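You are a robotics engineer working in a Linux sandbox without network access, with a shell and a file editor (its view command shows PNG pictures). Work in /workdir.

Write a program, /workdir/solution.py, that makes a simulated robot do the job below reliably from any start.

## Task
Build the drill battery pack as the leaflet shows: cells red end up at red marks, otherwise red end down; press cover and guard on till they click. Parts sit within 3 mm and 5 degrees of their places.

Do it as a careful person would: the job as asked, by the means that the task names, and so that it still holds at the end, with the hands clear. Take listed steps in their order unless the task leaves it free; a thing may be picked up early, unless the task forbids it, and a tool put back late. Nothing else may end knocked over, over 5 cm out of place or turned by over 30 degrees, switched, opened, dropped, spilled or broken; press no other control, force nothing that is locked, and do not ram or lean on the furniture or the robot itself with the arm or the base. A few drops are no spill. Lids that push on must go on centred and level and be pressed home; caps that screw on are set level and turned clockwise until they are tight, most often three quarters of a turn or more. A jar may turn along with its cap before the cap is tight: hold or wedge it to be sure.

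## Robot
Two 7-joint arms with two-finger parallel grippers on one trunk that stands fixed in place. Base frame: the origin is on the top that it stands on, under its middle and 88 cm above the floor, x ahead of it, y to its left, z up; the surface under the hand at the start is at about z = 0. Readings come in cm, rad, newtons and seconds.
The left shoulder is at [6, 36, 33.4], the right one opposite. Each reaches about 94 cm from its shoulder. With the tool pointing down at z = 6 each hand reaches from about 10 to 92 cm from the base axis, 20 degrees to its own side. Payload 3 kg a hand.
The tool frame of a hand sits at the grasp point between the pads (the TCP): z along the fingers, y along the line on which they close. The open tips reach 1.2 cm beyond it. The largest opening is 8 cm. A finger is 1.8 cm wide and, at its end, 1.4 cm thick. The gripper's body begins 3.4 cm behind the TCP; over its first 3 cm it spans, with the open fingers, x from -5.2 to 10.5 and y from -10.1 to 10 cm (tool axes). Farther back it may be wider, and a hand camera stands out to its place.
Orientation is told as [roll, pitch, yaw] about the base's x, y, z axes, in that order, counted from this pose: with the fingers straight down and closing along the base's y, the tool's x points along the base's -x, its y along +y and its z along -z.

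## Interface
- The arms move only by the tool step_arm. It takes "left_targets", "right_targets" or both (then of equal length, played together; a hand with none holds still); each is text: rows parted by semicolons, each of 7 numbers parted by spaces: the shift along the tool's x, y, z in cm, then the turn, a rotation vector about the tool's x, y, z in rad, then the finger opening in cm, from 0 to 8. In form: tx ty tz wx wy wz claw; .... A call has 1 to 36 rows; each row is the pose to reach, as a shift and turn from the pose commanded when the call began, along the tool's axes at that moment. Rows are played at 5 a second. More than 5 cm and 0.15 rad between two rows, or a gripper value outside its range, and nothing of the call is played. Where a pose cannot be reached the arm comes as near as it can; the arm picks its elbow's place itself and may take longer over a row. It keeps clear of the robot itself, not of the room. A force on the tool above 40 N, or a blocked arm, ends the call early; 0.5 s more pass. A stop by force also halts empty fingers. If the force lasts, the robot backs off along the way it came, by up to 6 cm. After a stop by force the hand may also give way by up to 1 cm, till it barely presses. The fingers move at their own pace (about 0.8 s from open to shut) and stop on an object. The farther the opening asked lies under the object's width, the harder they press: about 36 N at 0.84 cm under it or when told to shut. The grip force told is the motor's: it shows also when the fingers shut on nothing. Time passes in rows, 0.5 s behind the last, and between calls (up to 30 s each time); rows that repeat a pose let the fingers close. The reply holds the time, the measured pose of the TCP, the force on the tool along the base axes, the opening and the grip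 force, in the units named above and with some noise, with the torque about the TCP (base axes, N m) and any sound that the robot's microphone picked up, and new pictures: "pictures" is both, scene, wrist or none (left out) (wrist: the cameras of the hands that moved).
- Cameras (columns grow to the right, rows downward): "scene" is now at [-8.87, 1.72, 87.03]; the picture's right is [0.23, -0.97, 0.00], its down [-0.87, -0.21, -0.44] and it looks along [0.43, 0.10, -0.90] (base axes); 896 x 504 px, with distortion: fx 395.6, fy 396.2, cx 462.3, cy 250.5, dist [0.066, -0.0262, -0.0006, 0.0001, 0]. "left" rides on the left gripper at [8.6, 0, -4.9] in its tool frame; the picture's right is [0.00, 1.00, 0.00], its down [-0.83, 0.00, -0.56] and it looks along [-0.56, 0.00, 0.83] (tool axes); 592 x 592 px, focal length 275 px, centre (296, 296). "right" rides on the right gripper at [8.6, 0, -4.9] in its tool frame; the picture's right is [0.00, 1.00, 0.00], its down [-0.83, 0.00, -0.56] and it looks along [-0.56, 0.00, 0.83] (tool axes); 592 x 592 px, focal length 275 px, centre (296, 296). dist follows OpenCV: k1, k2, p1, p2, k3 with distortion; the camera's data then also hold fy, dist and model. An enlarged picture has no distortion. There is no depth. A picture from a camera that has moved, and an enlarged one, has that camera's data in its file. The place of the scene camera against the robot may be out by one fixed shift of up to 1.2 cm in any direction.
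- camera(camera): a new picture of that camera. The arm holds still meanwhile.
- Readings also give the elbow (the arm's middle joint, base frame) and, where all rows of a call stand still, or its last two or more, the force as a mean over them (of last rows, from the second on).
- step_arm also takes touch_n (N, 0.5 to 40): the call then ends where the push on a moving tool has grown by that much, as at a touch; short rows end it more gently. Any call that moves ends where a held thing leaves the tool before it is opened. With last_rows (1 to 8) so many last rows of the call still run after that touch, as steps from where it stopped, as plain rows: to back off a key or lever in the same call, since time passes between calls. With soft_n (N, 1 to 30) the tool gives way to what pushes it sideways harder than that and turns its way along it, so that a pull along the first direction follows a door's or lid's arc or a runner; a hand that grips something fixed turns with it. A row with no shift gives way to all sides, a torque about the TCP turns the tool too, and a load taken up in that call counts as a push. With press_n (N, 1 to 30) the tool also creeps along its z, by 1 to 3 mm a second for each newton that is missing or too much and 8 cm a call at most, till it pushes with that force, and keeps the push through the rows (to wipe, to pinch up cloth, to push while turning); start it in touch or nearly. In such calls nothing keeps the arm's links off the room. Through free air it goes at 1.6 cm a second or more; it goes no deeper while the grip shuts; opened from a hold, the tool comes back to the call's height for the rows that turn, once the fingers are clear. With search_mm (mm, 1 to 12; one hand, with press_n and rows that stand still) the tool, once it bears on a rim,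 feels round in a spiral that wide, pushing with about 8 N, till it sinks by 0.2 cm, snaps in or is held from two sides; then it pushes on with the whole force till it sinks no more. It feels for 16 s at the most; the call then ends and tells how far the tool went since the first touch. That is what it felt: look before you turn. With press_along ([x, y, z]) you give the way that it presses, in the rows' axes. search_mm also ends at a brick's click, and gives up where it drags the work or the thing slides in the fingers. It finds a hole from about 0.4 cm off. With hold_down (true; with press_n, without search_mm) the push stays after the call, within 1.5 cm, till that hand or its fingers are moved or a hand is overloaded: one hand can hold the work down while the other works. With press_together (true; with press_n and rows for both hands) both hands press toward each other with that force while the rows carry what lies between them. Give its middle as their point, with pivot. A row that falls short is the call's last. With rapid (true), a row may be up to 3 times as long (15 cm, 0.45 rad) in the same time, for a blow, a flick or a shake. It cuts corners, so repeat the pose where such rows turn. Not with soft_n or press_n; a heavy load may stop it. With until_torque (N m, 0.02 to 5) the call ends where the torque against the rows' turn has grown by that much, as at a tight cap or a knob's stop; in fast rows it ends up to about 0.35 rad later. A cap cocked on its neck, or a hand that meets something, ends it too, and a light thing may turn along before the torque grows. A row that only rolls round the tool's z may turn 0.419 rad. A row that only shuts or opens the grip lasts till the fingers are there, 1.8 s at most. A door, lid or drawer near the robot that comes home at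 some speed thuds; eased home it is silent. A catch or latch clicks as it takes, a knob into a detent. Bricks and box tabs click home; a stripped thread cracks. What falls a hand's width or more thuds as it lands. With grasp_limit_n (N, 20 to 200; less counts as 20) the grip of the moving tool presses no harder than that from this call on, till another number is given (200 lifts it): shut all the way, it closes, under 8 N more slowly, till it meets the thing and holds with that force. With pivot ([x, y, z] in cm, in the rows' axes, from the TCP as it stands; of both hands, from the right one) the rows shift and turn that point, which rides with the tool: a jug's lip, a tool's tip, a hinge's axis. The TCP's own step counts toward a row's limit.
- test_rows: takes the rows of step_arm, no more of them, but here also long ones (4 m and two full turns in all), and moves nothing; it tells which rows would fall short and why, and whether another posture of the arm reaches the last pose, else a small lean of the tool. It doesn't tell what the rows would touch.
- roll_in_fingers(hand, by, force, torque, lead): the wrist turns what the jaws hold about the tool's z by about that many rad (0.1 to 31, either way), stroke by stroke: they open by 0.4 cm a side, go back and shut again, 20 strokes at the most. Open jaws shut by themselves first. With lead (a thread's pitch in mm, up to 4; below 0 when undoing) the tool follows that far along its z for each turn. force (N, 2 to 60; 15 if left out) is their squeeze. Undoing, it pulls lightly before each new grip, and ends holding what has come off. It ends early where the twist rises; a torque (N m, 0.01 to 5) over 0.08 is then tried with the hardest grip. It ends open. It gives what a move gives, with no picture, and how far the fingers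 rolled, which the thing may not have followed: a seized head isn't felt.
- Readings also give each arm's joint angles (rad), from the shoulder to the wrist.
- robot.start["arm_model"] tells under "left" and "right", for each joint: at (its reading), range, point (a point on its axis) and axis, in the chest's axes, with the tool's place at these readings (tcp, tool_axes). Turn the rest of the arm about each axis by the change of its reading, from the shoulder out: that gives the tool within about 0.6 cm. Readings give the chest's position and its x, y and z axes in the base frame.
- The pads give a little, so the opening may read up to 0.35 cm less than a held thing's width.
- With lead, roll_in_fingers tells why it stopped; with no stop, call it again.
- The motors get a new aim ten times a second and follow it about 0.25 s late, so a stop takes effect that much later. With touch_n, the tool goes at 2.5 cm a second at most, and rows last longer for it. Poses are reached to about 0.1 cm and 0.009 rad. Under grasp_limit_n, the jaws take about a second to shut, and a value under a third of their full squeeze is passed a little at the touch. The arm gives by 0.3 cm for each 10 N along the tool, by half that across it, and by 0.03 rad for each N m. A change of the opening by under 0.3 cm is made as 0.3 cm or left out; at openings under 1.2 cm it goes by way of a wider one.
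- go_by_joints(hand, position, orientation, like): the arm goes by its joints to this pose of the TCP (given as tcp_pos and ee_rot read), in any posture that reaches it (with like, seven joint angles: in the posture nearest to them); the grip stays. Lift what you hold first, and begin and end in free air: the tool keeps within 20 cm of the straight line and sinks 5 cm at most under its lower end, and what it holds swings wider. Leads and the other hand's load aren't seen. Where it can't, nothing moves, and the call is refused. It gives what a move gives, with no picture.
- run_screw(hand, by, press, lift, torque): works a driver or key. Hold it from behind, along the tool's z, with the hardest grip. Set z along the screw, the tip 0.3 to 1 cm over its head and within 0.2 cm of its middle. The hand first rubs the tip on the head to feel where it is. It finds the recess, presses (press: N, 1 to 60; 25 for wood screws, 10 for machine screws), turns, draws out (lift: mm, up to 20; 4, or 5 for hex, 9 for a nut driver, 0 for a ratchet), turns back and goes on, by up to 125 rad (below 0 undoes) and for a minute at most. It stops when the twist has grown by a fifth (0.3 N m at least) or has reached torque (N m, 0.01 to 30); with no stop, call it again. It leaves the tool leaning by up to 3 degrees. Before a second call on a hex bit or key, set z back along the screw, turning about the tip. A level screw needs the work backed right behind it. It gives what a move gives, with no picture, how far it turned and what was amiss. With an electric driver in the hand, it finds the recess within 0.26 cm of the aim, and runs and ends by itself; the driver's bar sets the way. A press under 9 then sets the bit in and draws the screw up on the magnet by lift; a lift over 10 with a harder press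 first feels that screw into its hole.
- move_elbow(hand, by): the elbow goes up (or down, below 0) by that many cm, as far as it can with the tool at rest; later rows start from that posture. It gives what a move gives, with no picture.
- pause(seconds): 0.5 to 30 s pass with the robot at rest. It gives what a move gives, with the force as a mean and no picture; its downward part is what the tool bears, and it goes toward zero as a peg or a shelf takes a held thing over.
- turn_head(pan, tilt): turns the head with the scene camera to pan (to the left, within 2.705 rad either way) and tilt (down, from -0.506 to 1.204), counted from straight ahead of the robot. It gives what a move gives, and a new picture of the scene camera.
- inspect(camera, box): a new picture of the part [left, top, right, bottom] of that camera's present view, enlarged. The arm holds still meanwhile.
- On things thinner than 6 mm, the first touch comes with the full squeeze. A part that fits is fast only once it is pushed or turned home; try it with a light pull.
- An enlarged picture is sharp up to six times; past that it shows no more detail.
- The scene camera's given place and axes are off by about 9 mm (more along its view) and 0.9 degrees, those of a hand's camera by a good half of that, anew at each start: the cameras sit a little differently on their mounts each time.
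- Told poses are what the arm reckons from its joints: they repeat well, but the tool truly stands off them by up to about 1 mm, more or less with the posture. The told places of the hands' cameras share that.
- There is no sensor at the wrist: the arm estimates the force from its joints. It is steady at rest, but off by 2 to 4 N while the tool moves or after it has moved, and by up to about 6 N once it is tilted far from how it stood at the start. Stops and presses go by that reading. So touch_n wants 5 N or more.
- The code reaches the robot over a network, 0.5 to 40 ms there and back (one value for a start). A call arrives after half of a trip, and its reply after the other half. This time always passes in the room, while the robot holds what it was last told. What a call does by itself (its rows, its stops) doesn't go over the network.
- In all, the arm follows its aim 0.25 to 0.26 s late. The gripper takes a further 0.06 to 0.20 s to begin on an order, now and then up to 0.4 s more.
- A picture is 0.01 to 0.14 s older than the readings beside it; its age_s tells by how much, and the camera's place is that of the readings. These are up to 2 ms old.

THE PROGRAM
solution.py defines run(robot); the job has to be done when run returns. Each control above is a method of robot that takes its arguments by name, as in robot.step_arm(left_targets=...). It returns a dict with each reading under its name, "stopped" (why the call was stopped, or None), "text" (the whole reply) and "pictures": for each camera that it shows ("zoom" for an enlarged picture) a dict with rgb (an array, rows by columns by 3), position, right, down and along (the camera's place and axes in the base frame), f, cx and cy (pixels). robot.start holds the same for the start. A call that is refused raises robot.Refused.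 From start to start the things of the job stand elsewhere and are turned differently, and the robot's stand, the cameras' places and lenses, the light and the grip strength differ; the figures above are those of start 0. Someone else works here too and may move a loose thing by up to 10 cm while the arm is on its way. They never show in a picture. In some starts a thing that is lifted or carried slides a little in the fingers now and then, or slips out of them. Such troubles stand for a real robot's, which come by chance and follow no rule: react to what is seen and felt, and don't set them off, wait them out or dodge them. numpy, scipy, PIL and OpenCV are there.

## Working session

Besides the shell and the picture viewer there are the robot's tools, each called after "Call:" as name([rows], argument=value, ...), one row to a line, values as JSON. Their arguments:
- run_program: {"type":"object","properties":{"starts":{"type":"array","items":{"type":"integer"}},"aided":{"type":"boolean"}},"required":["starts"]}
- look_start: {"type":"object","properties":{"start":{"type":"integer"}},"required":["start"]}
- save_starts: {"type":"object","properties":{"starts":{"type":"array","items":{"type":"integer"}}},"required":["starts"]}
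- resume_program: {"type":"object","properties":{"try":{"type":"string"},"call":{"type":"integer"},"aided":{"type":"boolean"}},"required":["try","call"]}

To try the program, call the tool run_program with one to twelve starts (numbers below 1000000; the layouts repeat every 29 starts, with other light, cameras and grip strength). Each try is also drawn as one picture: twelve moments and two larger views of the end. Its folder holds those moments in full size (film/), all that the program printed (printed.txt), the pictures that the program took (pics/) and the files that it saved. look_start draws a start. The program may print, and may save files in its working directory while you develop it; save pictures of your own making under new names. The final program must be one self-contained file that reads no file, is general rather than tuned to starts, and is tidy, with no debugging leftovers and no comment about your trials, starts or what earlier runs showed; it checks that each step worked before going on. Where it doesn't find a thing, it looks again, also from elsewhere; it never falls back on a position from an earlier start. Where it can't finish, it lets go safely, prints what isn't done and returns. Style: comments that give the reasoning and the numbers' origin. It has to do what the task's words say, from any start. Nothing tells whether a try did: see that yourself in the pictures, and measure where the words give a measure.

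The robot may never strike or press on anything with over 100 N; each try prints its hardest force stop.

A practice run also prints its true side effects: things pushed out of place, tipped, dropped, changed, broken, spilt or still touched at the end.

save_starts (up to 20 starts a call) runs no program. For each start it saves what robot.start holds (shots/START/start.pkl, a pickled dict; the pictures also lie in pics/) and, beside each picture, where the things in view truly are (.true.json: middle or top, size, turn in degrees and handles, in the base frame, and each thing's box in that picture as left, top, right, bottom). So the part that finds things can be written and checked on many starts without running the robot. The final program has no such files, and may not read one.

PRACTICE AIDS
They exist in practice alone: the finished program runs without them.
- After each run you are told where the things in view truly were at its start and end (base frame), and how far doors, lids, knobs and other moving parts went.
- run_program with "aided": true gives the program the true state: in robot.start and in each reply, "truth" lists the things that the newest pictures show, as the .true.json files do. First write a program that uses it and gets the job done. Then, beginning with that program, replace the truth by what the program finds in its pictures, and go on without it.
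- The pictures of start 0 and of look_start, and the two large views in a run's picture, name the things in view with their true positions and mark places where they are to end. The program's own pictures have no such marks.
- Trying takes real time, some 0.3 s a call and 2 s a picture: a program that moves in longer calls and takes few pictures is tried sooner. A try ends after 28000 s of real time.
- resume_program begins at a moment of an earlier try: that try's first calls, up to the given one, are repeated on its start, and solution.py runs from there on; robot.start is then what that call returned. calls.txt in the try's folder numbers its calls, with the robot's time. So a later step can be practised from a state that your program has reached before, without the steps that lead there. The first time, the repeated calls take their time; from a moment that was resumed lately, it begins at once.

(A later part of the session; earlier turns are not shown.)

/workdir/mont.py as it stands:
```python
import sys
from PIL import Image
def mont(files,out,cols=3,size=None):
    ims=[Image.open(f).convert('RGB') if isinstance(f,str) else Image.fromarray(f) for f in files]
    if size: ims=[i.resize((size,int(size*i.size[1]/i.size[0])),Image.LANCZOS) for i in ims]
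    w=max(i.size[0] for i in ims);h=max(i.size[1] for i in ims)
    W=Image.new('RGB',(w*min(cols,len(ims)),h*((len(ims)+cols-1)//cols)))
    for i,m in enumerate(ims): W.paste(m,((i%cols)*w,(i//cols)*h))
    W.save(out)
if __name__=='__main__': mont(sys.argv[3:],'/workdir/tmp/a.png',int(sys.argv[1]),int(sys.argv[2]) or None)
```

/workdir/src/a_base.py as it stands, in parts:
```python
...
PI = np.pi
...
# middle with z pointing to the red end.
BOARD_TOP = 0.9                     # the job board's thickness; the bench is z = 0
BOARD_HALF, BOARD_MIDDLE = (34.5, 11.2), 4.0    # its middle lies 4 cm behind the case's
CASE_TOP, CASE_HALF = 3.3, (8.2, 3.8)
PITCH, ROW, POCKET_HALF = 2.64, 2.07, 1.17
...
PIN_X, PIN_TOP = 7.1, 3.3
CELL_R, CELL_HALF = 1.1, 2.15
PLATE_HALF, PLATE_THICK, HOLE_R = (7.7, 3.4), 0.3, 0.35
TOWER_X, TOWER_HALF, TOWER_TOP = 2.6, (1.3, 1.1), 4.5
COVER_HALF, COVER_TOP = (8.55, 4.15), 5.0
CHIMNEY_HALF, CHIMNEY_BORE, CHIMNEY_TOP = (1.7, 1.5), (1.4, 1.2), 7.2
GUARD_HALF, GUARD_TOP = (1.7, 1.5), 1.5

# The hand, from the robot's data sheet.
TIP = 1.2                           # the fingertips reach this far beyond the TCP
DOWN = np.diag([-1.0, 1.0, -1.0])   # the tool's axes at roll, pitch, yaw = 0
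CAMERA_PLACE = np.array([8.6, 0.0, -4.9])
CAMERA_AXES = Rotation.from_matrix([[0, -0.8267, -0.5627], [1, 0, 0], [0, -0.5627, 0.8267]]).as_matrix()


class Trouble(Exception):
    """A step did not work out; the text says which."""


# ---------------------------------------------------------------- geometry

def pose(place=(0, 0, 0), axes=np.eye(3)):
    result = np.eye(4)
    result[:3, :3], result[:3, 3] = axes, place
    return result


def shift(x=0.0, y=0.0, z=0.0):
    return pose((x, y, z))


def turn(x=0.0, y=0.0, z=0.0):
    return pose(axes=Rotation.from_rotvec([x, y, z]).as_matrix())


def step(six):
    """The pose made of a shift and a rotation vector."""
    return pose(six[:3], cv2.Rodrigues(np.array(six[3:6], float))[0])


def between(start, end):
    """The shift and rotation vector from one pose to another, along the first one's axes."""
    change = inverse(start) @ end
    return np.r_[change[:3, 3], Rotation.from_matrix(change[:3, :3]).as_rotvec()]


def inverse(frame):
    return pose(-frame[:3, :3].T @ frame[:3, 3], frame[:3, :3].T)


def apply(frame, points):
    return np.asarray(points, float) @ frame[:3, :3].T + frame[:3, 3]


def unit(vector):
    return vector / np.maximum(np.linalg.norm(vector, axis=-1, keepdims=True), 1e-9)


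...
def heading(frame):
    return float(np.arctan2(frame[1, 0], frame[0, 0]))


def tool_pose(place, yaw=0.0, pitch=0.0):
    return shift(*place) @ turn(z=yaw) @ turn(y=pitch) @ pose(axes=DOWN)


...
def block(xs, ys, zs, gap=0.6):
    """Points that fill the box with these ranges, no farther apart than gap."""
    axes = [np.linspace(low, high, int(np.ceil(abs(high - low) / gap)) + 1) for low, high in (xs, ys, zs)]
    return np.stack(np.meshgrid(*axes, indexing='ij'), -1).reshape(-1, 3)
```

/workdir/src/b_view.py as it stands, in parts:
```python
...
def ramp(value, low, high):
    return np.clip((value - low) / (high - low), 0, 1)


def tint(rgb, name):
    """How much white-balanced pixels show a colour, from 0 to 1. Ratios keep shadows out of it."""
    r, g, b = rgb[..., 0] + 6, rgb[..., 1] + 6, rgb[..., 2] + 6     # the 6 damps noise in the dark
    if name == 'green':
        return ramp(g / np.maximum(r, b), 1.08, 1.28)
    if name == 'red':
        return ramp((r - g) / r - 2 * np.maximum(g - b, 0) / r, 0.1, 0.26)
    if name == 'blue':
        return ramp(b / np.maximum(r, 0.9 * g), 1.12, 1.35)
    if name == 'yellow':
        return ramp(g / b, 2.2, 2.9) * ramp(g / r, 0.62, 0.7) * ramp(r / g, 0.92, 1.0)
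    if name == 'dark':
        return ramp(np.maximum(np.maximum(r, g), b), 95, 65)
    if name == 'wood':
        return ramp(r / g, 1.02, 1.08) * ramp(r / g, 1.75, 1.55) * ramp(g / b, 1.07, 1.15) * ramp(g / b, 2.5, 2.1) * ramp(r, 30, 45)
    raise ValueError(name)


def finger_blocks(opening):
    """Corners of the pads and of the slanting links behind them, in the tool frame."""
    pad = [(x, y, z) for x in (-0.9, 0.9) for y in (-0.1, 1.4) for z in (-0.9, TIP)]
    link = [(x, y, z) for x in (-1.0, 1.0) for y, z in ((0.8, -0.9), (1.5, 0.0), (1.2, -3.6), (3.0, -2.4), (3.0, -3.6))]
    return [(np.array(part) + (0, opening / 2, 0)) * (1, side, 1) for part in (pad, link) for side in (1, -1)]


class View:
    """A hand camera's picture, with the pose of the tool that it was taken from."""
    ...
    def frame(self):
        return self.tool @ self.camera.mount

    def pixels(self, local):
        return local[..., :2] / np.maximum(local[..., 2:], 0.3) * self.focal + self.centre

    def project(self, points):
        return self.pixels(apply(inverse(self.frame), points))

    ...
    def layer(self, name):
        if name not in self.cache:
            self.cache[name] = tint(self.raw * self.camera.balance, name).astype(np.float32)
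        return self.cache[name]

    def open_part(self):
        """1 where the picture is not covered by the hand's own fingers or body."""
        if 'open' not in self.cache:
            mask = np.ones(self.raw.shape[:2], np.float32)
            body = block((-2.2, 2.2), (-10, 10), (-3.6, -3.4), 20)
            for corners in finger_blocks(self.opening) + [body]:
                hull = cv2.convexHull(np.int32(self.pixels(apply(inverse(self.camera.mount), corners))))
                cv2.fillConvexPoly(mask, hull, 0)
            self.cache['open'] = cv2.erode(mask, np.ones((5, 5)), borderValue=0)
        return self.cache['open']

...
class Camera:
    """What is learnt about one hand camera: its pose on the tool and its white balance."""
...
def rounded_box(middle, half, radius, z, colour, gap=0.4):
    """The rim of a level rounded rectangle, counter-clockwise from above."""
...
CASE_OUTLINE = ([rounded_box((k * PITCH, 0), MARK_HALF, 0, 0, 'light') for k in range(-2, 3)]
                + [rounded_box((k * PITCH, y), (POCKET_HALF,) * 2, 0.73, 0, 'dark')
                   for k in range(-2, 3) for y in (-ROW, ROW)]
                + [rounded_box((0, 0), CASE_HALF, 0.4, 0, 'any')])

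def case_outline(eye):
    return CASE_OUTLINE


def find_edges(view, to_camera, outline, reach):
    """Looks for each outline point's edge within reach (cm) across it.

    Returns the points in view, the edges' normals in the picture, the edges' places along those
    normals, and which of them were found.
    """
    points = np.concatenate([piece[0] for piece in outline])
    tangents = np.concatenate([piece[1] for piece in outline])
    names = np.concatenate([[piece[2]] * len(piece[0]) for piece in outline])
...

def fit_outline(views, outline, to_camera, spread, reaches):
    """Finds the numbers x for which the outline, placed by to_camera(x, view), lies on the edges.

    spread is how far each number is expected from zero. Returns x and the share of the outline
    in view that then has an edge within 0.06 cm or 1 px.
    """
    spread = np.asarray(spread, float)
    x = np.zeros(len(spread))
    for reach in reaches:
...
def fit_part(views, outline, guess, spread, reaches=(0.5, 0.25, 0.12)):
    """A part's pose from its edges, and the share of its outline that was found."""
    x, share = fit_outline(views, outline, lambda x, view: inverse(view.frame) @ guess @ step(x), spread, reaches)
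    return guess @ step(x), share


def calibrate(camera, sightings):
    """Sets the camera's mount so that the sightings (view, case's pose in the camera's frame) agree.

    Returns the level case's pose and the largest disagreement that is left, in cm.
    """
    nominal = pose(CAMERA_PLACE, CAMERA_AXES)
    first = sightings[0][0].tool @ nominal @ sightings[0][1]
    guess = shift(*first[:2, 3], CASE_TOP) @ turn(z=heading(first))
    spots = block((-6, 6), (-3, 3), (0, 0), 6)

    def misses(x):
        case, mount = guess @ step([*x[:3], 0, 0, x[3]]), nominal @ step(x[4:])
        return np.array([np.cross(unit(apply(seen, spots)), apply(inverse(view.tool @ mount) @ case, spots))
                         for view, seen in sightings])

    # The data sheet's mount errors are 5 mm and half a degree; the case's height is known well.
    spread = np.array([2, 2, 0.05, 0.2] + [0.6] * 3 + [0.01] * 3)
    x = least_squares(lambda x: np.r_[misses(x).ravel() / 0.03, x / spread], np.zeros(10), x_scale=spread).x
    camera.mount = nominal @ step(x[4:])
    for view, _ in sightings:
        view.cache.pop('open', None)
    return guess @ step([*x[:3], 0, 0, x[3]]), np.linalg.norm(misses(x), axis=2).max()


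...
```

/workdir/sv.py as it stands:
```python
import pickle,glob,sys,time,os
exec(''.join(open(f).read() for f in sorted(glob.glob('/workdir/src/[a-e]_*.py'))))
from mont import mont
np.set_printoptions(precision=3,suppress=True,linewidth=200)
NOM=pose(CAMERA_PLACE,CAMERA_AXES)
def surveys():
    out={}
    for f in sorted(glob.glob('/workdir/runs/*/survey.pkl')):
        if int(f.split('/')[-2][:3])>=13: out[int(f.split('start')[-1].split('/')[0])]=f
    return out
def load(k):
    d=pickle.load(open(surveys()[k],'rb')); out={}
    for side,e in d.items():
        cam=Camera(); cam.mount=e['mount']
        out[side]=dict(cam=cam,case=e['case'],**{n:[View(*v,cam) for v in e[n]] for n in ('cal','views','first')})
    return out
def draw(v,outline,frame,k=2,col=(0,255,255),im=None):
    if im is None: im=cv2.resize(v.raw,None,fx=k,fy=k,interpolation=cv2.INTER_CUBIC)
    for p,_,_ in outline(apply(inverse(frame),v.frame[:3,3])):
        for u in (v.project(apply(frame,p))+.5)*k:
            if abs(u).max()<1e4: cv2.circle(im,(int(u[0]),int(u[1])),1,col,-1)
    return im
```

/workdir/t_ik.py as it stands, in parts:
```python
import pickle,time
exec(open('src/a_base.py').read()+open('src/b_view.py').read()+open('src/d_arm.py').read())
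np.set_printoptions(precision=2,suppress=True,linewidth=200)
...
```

View /workdir/tmp/a.png

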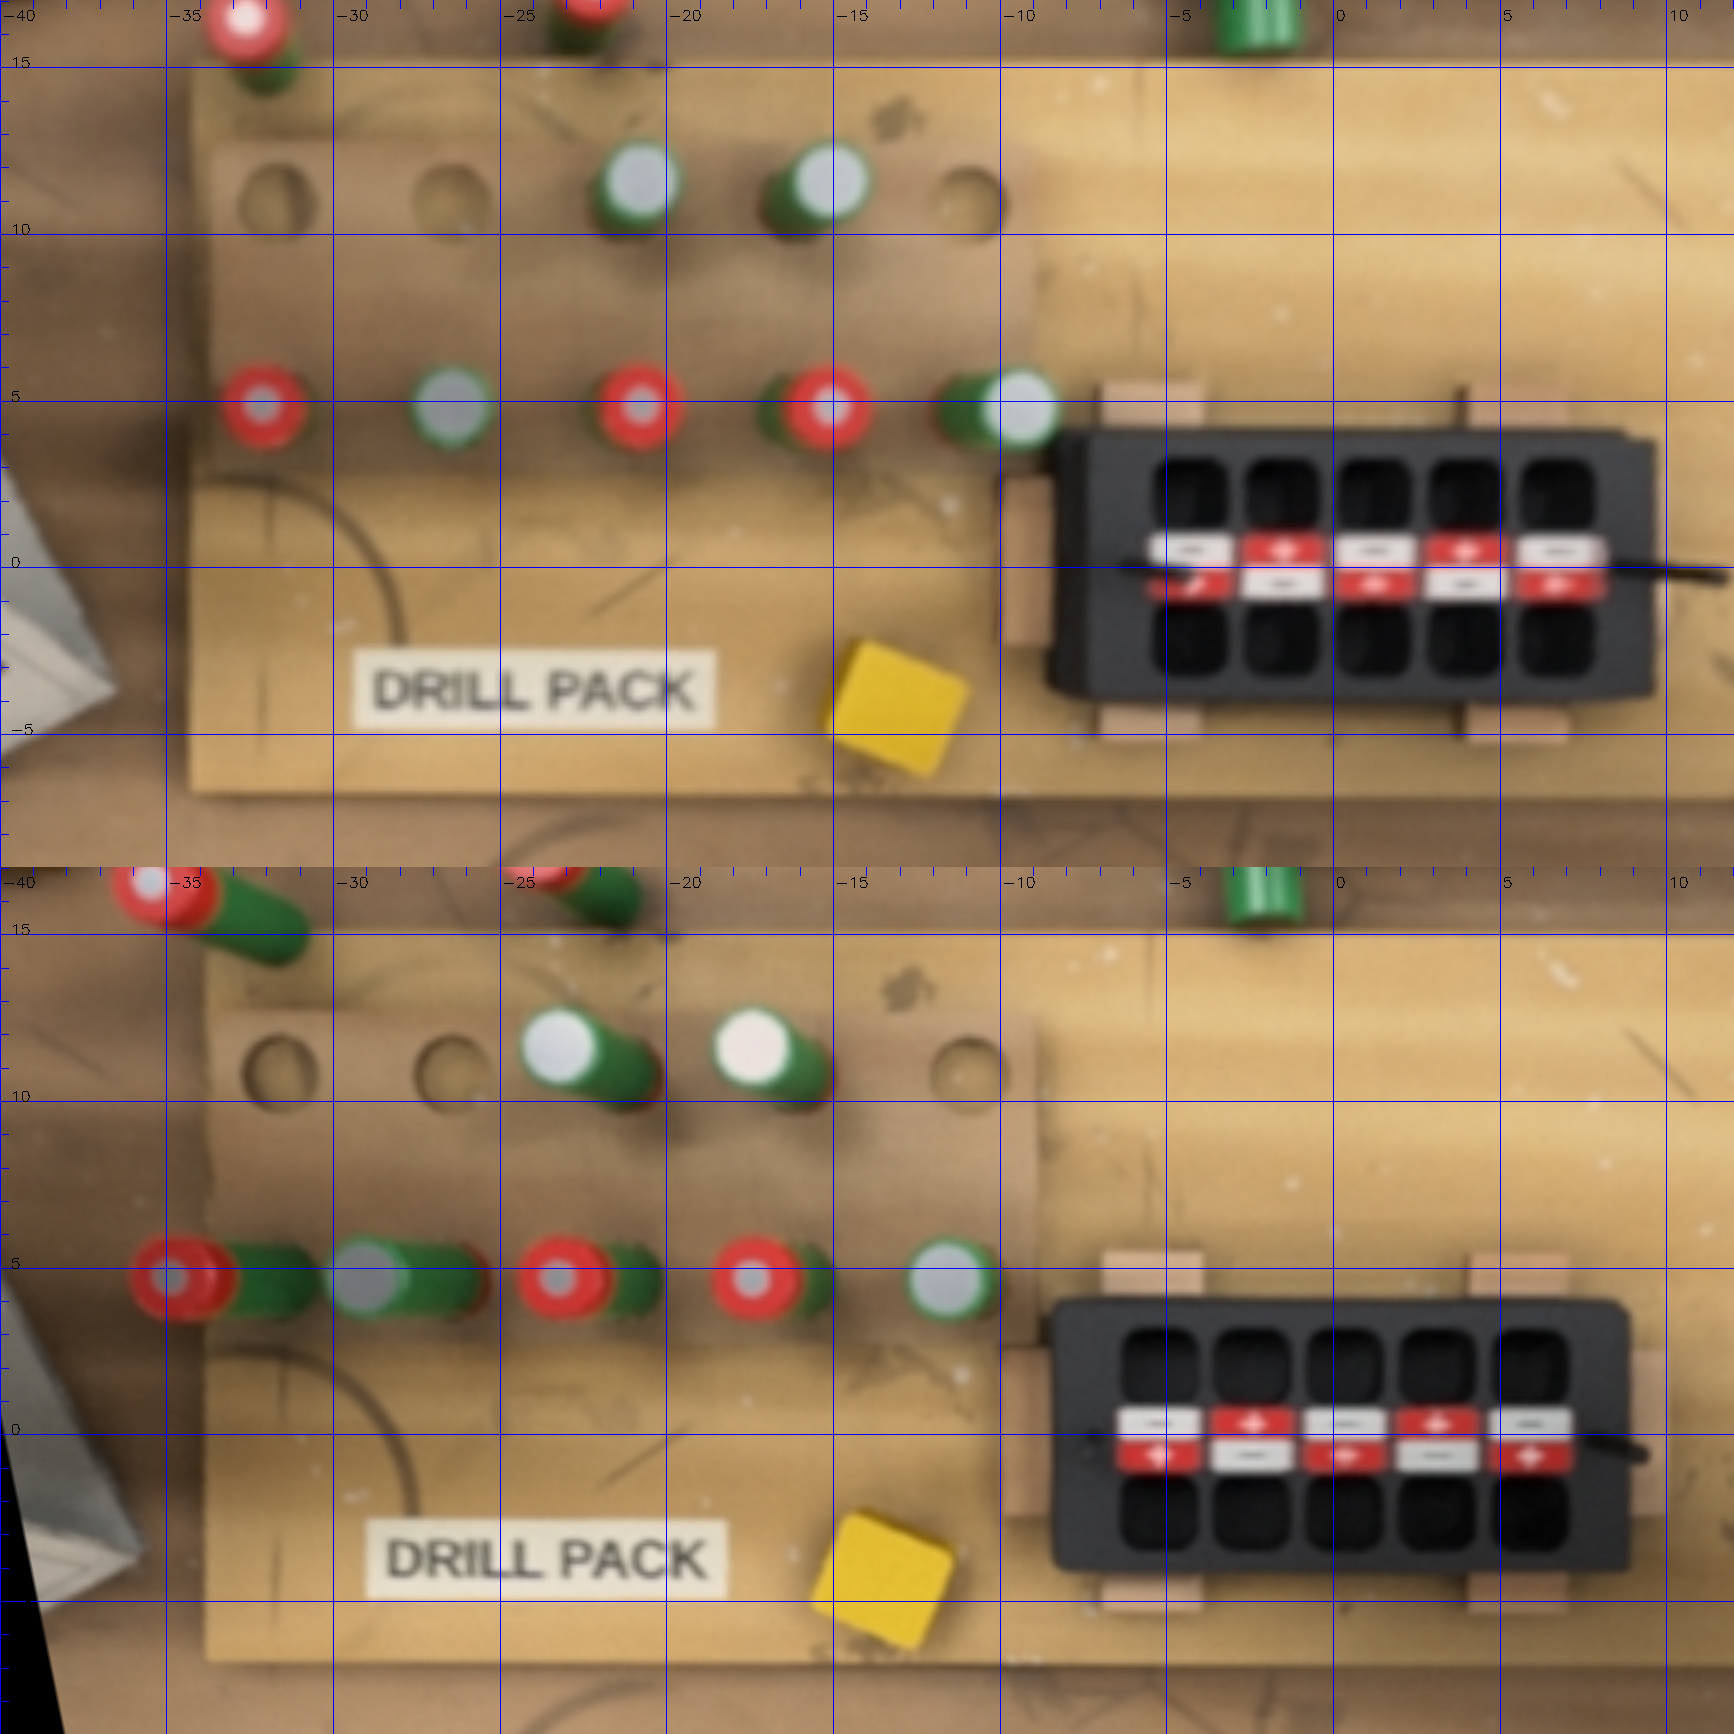

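```bash
cd /workdir && python3 - <<'EOF'
s=open('src/a_base.py').read()
s=s.replace("""BOARD_TOP = 0.9                     # the job board's thickness; the bench is z = 0
BOARD_HALF, BOARD_MIDDLE = (34.5, 11.2), 4.0    # its middle lies 4 cm behind the case's
""","""BOARD_TOP = 0.9                     # the job board's thickness; the bench is z = 0
""")
s=s.replace("CELL_R, CELL_HALF = 1.1, 2.15\n","CELL_R, CELL_HALF, BAND = 1.1, 2.15, 1.4\n")
s=s.replace("GUARD_HALF, GUARD_TOP = (1.7, 1.5), 1.5\n","""GUARD_HALF, GUARD_TOP = (1.7, 1.5), 1.5

# Each part as upright prisms: middle (x), half size, corner radius, bottom, top, colour.
SHAPES = {
    'cell': [(0, (CELL_R, CELL_R), CELL_R, -CELL_HALF, CELL_HALF, 'cell')],
    'plate': [(0, PLATE_HALF, 0.43, 0, PLATE_THICK, 'blue'), (TOWER_X, TOWER_HALF, 0.05, PLATE_THICK, TOWER_TOP, 'dark')],
    'cover': [(0, COVER_HALF, 0.52, 0, COVER_TOP, 'red'), (TOWER_X, CHIMNEY_HALF, 0.05, COVER_TOP, CHIMNEY_TOP, 'red')],
    'guard': [(0, GUARD_HALF, 0.1, 0, GUARD_TOP, 'yellow')],
    'case': [(0, (8.5, 4.1), 0.4, -2.4, 0, 'dark')] + [(x, (0.3, 0.3), 0.3, 0, PIN_TOP, 'dark') for x in (-PIN_X, PIN_X)],
}
# The wooden fittings in the case's frame: x range, y range and top above the bench.
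BOARD = ((-34.5, 34.5), (-7.1, 15.2), BOARD_TOP)
TRAY = ((-33.8, -9.0), (2.6, 12.8), 1.6)
JIG = ((-9.9, 9.9), (-5.4, 5.4), 2.1)
""")
open('src/a_base.py','w').write(s)

s=open('src/b_view.py').read()
a=s.index("    if name == 'dark':"); b=s.index("    raise ValueError(name)")
s=s[:a]+"""    if name == 'cell':
        return np.maximum(tint(rgb, 'green'), tint(rgb, 'red'))
    if name == 'dark':
        return ramp(np.maximum(np.maximum(r, g), b), 100, 70)
"""+s[b:]
s=s.replace("""ramp(g / b, 2.2, 2.9) * ramp(g / r, 0.62, 0.7) * ramp(r / g, 0.92, 1.0)""","""ramp(g / b, 1.65, 2.05) * ramp(g / r, 0.66, 0.74) * ramp(r / g, 0.92, 1.0)""")
s=s.replace("""            self.cache[name] = tint(self.raw * self.camera.balance, name).astype(np.float32)
""","""            layer = tint(self.raw * self.camera.balance, name)
            if name == 'cell':                          # its grey contacts lie within its colours
                layer = np.maximum(layer, ndimage.binary_fill_holes(cv2.dilate(layer, np.ones((3, 3))) > 0.2)
                                   & (cv2.erode(layer, np.ones((3, 3))) < 0.2) & (self.layer('grey') > 0.5))
            self.cache[name] = np.float32(layer)
""")
s=s.replace("""    if name == 'cell':
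        return np.maximum""","""    if name == 'grey':
        return ramp(np.ptp(rgb, axis=-1) / g, 0.3, 0.2)
    if name == 'cell':
        return np.maximum""")
s=s.replace("""    def open_part(self):""","""    def region(self, points):
        \"\"\"1 within the picture of the points' convex hull.\"\"\"
        mask = np.zeros(self.raw.shape[:2], np.uint8)
        local = apply(inverse(self.frame), points)
        if (local[:, 2] > 0.5).any():
            cv2.fillConvexPoly(mask, cv2.convexHull(np.int32(self.pixels(local[local[:, 2] > 0.5]).round())), 1)
        return mask

    def to_grid(self, image, corner, grain, shape, z):
        \"\"\"The image as it falls on a level grid at height z, with rows along x and columns along y.\"\"\"
        lens = np.array([[self.focal, 0, self.centre[0]], [0, self.focal, self.centre[1]], [0, 0, 1]])
        spot = np.array([[0, grain, corner[0]], [grain, 0, corner[1]], [0, 0, z], [0, 0, 1]])
        return cv2.warpPerspective(image, lens @ inverse(self.frame)[:3] @ spot, shape[::-1], flags=cv2.WARP_INVERSE_MAP
                                   + (cv2.INTER_NEAREST if image.dtype == np.uint8 else cv2.INTER_LINEAR))

    def open_part(self):""")
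a=s.index("            mask = np.ones(self.raw.shape[:2], np.float32)"); b=s.index("            self.cache['open'] = cv2.erode")
s=s[:a]+"""            body = block((-2.2, 2.2), (-10, 10), (-3.6, -3.4), 20)
            mask = np.float32(sum(self.region(apply(self.tool, part)) for part in finger_blocks(self.opening) + [body]) == 0)
"""+s[b:]
a=s.index("def case_outline(eye)"); b=s.index("def find_edges(")
s=s[:a]+'''def corner_points(prism):
    """Points on the rounded corners of a prism's plan."""
    x, half, radius = prism[:3]
    angles = np.arange(0.025, 2 * PI, 0.05)
    ring = np.c_[np.cos(angles), np.sin(angles)]
    return np.sign(ring) * np.subtract(half, radius) + radius * ring + (x, 0)


def hull_points(prism, frame):
    plan = corner_points(prism)[::4]
    return apply(frame, np.r_[np.c_[plan, np.full(len(plan), prism[3])], np.c_[plan, np.full(len(plan), prism[4])]])


def silhouette(prism, eye):
    """The edges of a prism between the faces that the eye sees and those that it does not."""
    x, half, radius, low, high, colour = prism
    points, tangents, _ = rounded_box((x, 0), half, radius, 0, colour, 0.25 if half[0] < 2 else 0.5)
    facing = np.cross(eye - points, tangents)[:, 2] > 0
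    pieces = [(points[facing != seen] + (0, 0, z), tangents[facing != seen] * (way if seen else -way), colour)
              for z, seen, way in ((high, eye[2] > high, 1), (low, eye[2] < low, -1))]
    if facing.any() and high - low > 1:
        plan, heights = corner_points(prism), np.arange(low + 0.25, high - 0.2, 0.25)
        bearing = np.angle(((plan - eye[:2]) @ (1, 1j)) / (x - eye[:2] @ (1, 1j)))
        for spot, way in ((plan[bearing.argmin()], 1), (plan[bearing.argmax()], -1)):
            pieces.append((np.c_[np.tile(spot, (len(heights), 1)), heights], np.tile((0, 0, way), (len(heights), 1)), colour))
    return pieces


def outline_of(kind, eye):
    """A part's outline for an eye at this place in the part's frame."""
    if kind == 'case':
        return CASE_OUTLINE
    pieces = [piece for prism in SHAPES[kind] for piece in silhouette(prism, eye)]
    if kind == 'cell':                                  # the red band's lower edge
        points, tangents, _ = rounded_box((0, 0), (CELL_R,) * 2, CELL_R, BAND, 'red', 0.25)
        near = np.cross(unit(eye - points), tangents)[:, 2] > 0.15
        pieces.append((points[near], tangents[near], 'red'))
    if kind == 'cover':
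        pieces.append(rounded_box((TOWER_X, 0), CHIMNEY_BORE, 0, CHIMNEY_TOP, 'dark', 0.25))
    return pieces


'''+s[b:]
a=s.index("def fit_outline("); b=s.index("def calibrate(")
s=s[:a]+'''def fit_part(views, kind, guess, spread, reaches=(0.5, 0.25, 0.12), axes=np.eye(3), held=None):
    """Moves a part from the guessed pose until its outline lies on the pictures' edges.

    spread tells how far it is expected from there: three shifts and three turns, along axes.
    Returns the pose and the share of the outline in view that has an edge within 0.06 cm or 1 px.
    """
    spread, x, hinge = np.asarray(spread, float), np.zeros(6), pose(guess[:3, 3], axes)
    part = inverse(hinge) @ guess
    for reach in reaches:
        edges, scale, total = [], [], 0
        for view in views:
            to_hinge = inverse(view.frame) @ hinge
            to_camera = to_hinge @ step(x) @ part
            points, normals, places, found = find_edges(view, to_camera, outline_of(kind, inverse(to_camera)[:3, 3]), reach)
            edges.append((view, to_hinge, apply(part, points[found]), normals[found], places[found]))
            scale.append(view.focal / apply(to_camera, points[found])[:, 2])
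            total += len(points)
        scale = np.concatenate(scale)
        if len(scale) < 12:
            return guess, 0.0

        def misses(x):
            move = step(x)
            return np.concatenate([(view.pixels(apply(to_hinge @ move, points)) * normals).sum(1) - places
                                   for view, to_hinge, points, normals, places in edges])

        slope = np.array([misses(x + 1e-4 * row) - misses(x) for row in np.eye(6)]).T / 1e-4
        for tolerance in (reach / 2, reach / 4, reach / 6, reach / 6):
            # Cauchy weights. Neighbouring points err together, so each counts as 1 px of noise.
            miss = misses(x)
            weight = 1 / (1 + (miss / np.maximum(tolerance * scale, 0.5)) ** 2)
            x = x - np.linalg.solve(slope.T * weight @ slope + np.diag(spread ** -2),
                                    slope.T * weight @ miss + x / spread ** 2)
    return hinge @ step(x) @ part, float((abs(misses(x)) < np.maximum(0.06 * scale, 1)).sum() / total)


'''+s[b:]
s=s.replace(", held=None","")
open('src/b_view.py','w').write(s)
s=open('t_cal.py').read().replace('case_outline',"'case'"); open('t_cal.py','w').write(s)
s=open('sv.py').read().replace("def draw(v,outline,frame","def draw(v,kind,frame").replace("outline(apply(inverse(frame),v.frame[:3,3]))","outline_of(kind,apply(inverse(frame),v.frame[:3,3]))")
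s+='''
def saved(run,name,mount=None):
    pic,tool,op,m=pickle.load(open(f'/workdir/runs/{run}/{name}.pkl','rb'))
    cam=Camera(); cam.mount=m if mount is None else mount
    return View(pic,tool,op,cam)
'''
open('sv.py','w').write(s)
EOF
python3 t_cal.py | head -3; python3 - <<'EOF'
from sv import *
out=[]
def show(v,kind,f,crop=None):
    im=draw(v,kind,f,3)
    if crop is None:
        u=v.project(np.concatenate([hull_points(p,f) for p in SHAPES[kind]]))*3; c=(u.min(0)+u.max(0))/2; h=np.ptp(u,axis=0).max()/2+30
        im=cv2.getRectSubPix(im,(int(2*h),int(2*h)),tuple(c))
    out.append(im)
for n in ('in1b','in2b'):
    v=saved('011_start2',n); g=v.tool@shift(z=1.65)
    f,sh=fit_part([v],'cell',g,[.3,.1,.5,.03,.1,.01],axes=v.tool[:3,:3]); print(n,between(v.tool,f),sh); show(v,'cell',f)
v=saved('011_start2','hover1')
for g in (shift(32.3,24,3.05)@turn(x=PI),shift(32.3,29.2,3.05)):
    f,sh=fit_part([v],'cell',g,[.5,.5,.02,.01,.01,.01]); print(f[:3,3],sh); show(v,'cell',f)
for n,k,g in (('plate_hover','plate',shift(22.2,-9.1,.9)@turn(z=np.radians(-164))),('cover_hover','cover',shift(37.4,-9.2,.9)@turn(z=-PI/2))):
    v=saved('012_start2',n); f,sh=fit_part([v],k,g,[.5,.5,.02,.01,.01,.1]); print(k,f[:3,3],np.degrees(heading(f)),sh); show(v,k,f,0)
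for n,k,h in (('plate_over','plate',3.6),('cover_over','cover',6.5)):
    v=saved('012_start2',n); g=v.tool@inverse(tool_pose((TOWER_X,0,h),PI)); f,sh=fit_part([v],k,g,[.3,.05,.3,.01,.05,.01],axes=v.tool[:3,:3]); print(k,between(g,f),sh); show(v,k,f,0)
mont(out,'/workdir/tmp/a.png',4,490)
EOF
```

```text
26
right all [27.81  12.979  3.31 ] -1.5670 err 0.030 [ 0.461 -0.308 -0.923  0.003  0.002  0.004] [0.91 1.   1.   0.97]
   white [245.225 253.97  254.438] red [245.252  66.266  63.523]
in1b [-0.231  0.006  1.727 -0.008  0.044  0.   ] 0.9807692307692307
in2b [-0.26   0.013  1.771  0.006  0.053 -0.001] 1.0
[32.365 23.971  3.04 ] 0.75
[32.214 29.121  3.057] 0.7922077922077922
plate [22.266 -9.033  0.901] -163.55023724840348 0.9363057324840764
cover [37.389 -9.194  0.889] -89.84219828177014 0.91701244813278
plate [-0.002 -0.012  0.031 -0.    -0.006  0.002] 0.8095238095238095
cover [ 0.033 -0.002 -0.019  0.     0.001  0.001] 0.9935064935064936
```

View /workdir/tmp/a.png

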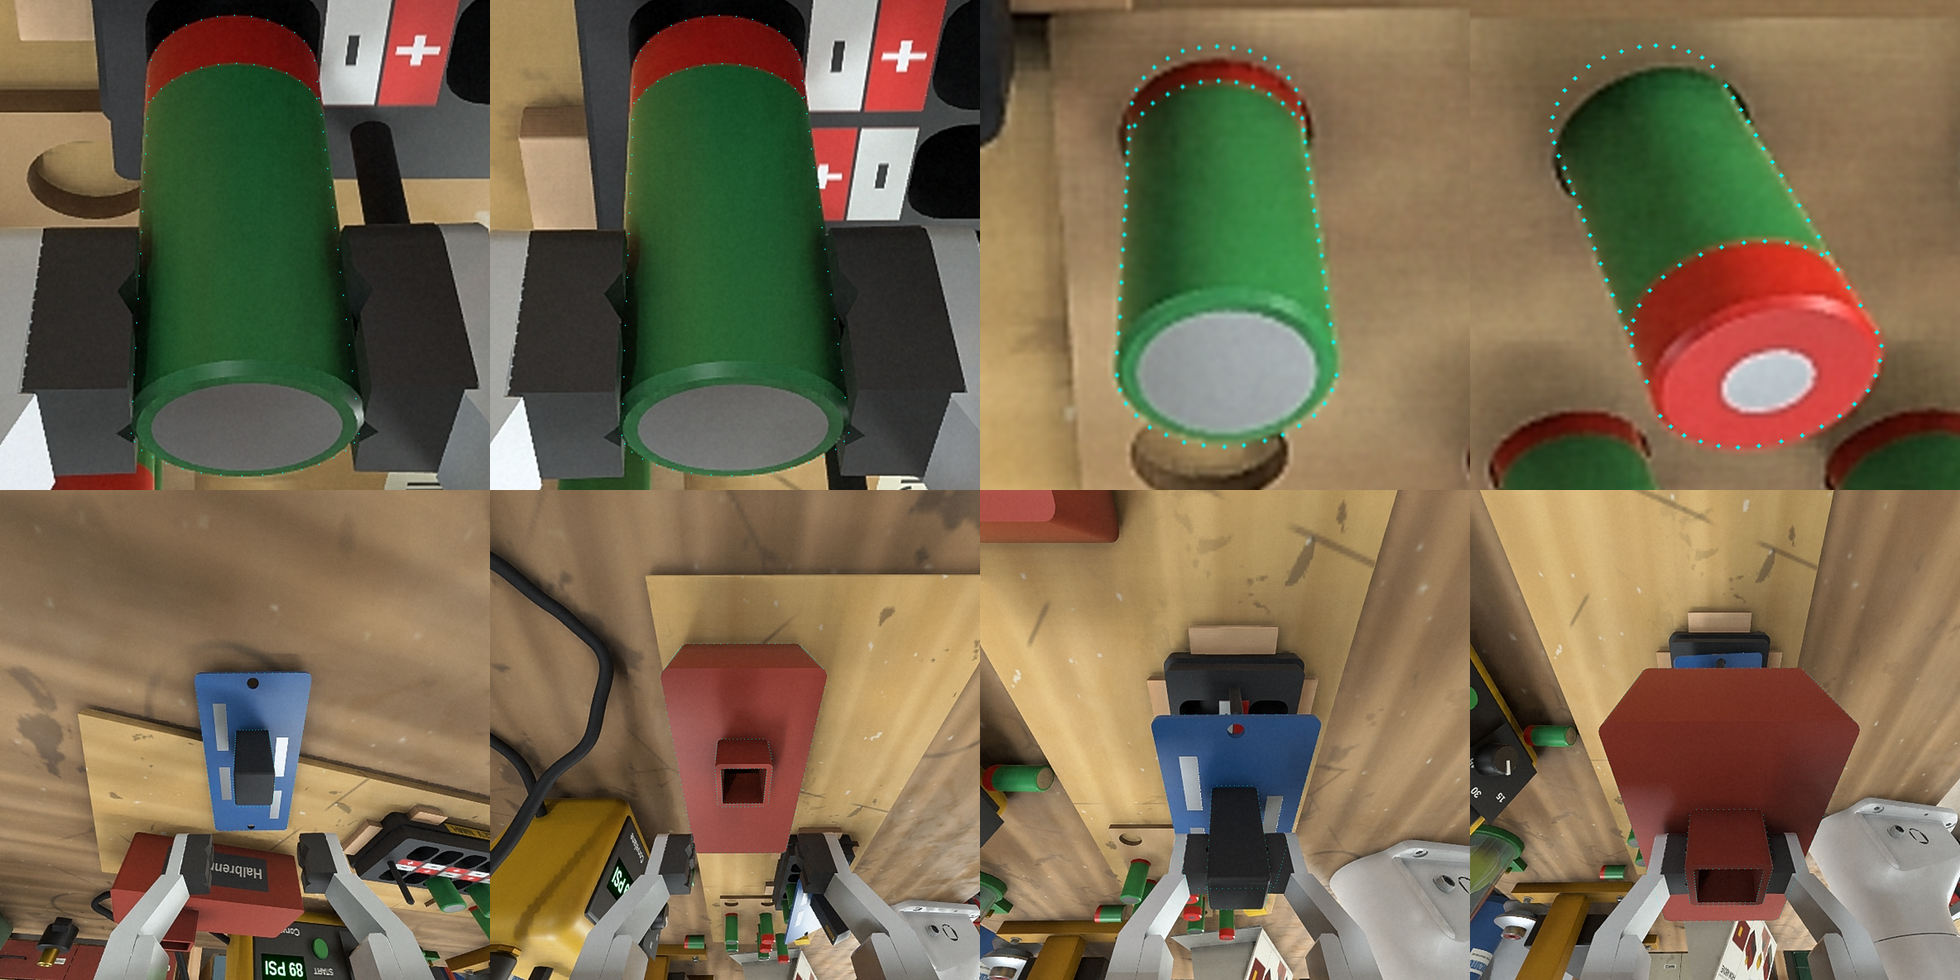

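```bash
cd /workdir && ls && wc -l src/*
```

```text
ba0.py
geo0.py
geo1.py
geo2.py
ik0.py
lib0.py
mont.py
pics
runs
shots
solution.py
src
start0
sv.py
t_cal.py
t_ik.py
tmp
truth.py
  115 src/a_base.py
  315 src/b_view.py
  165 src/d_arm.py
   21 src/dev_common.py
   31 src/dev_survey.py
   44 src/dev_x1.py
   68 src/dev_x2.py
  759 total
```

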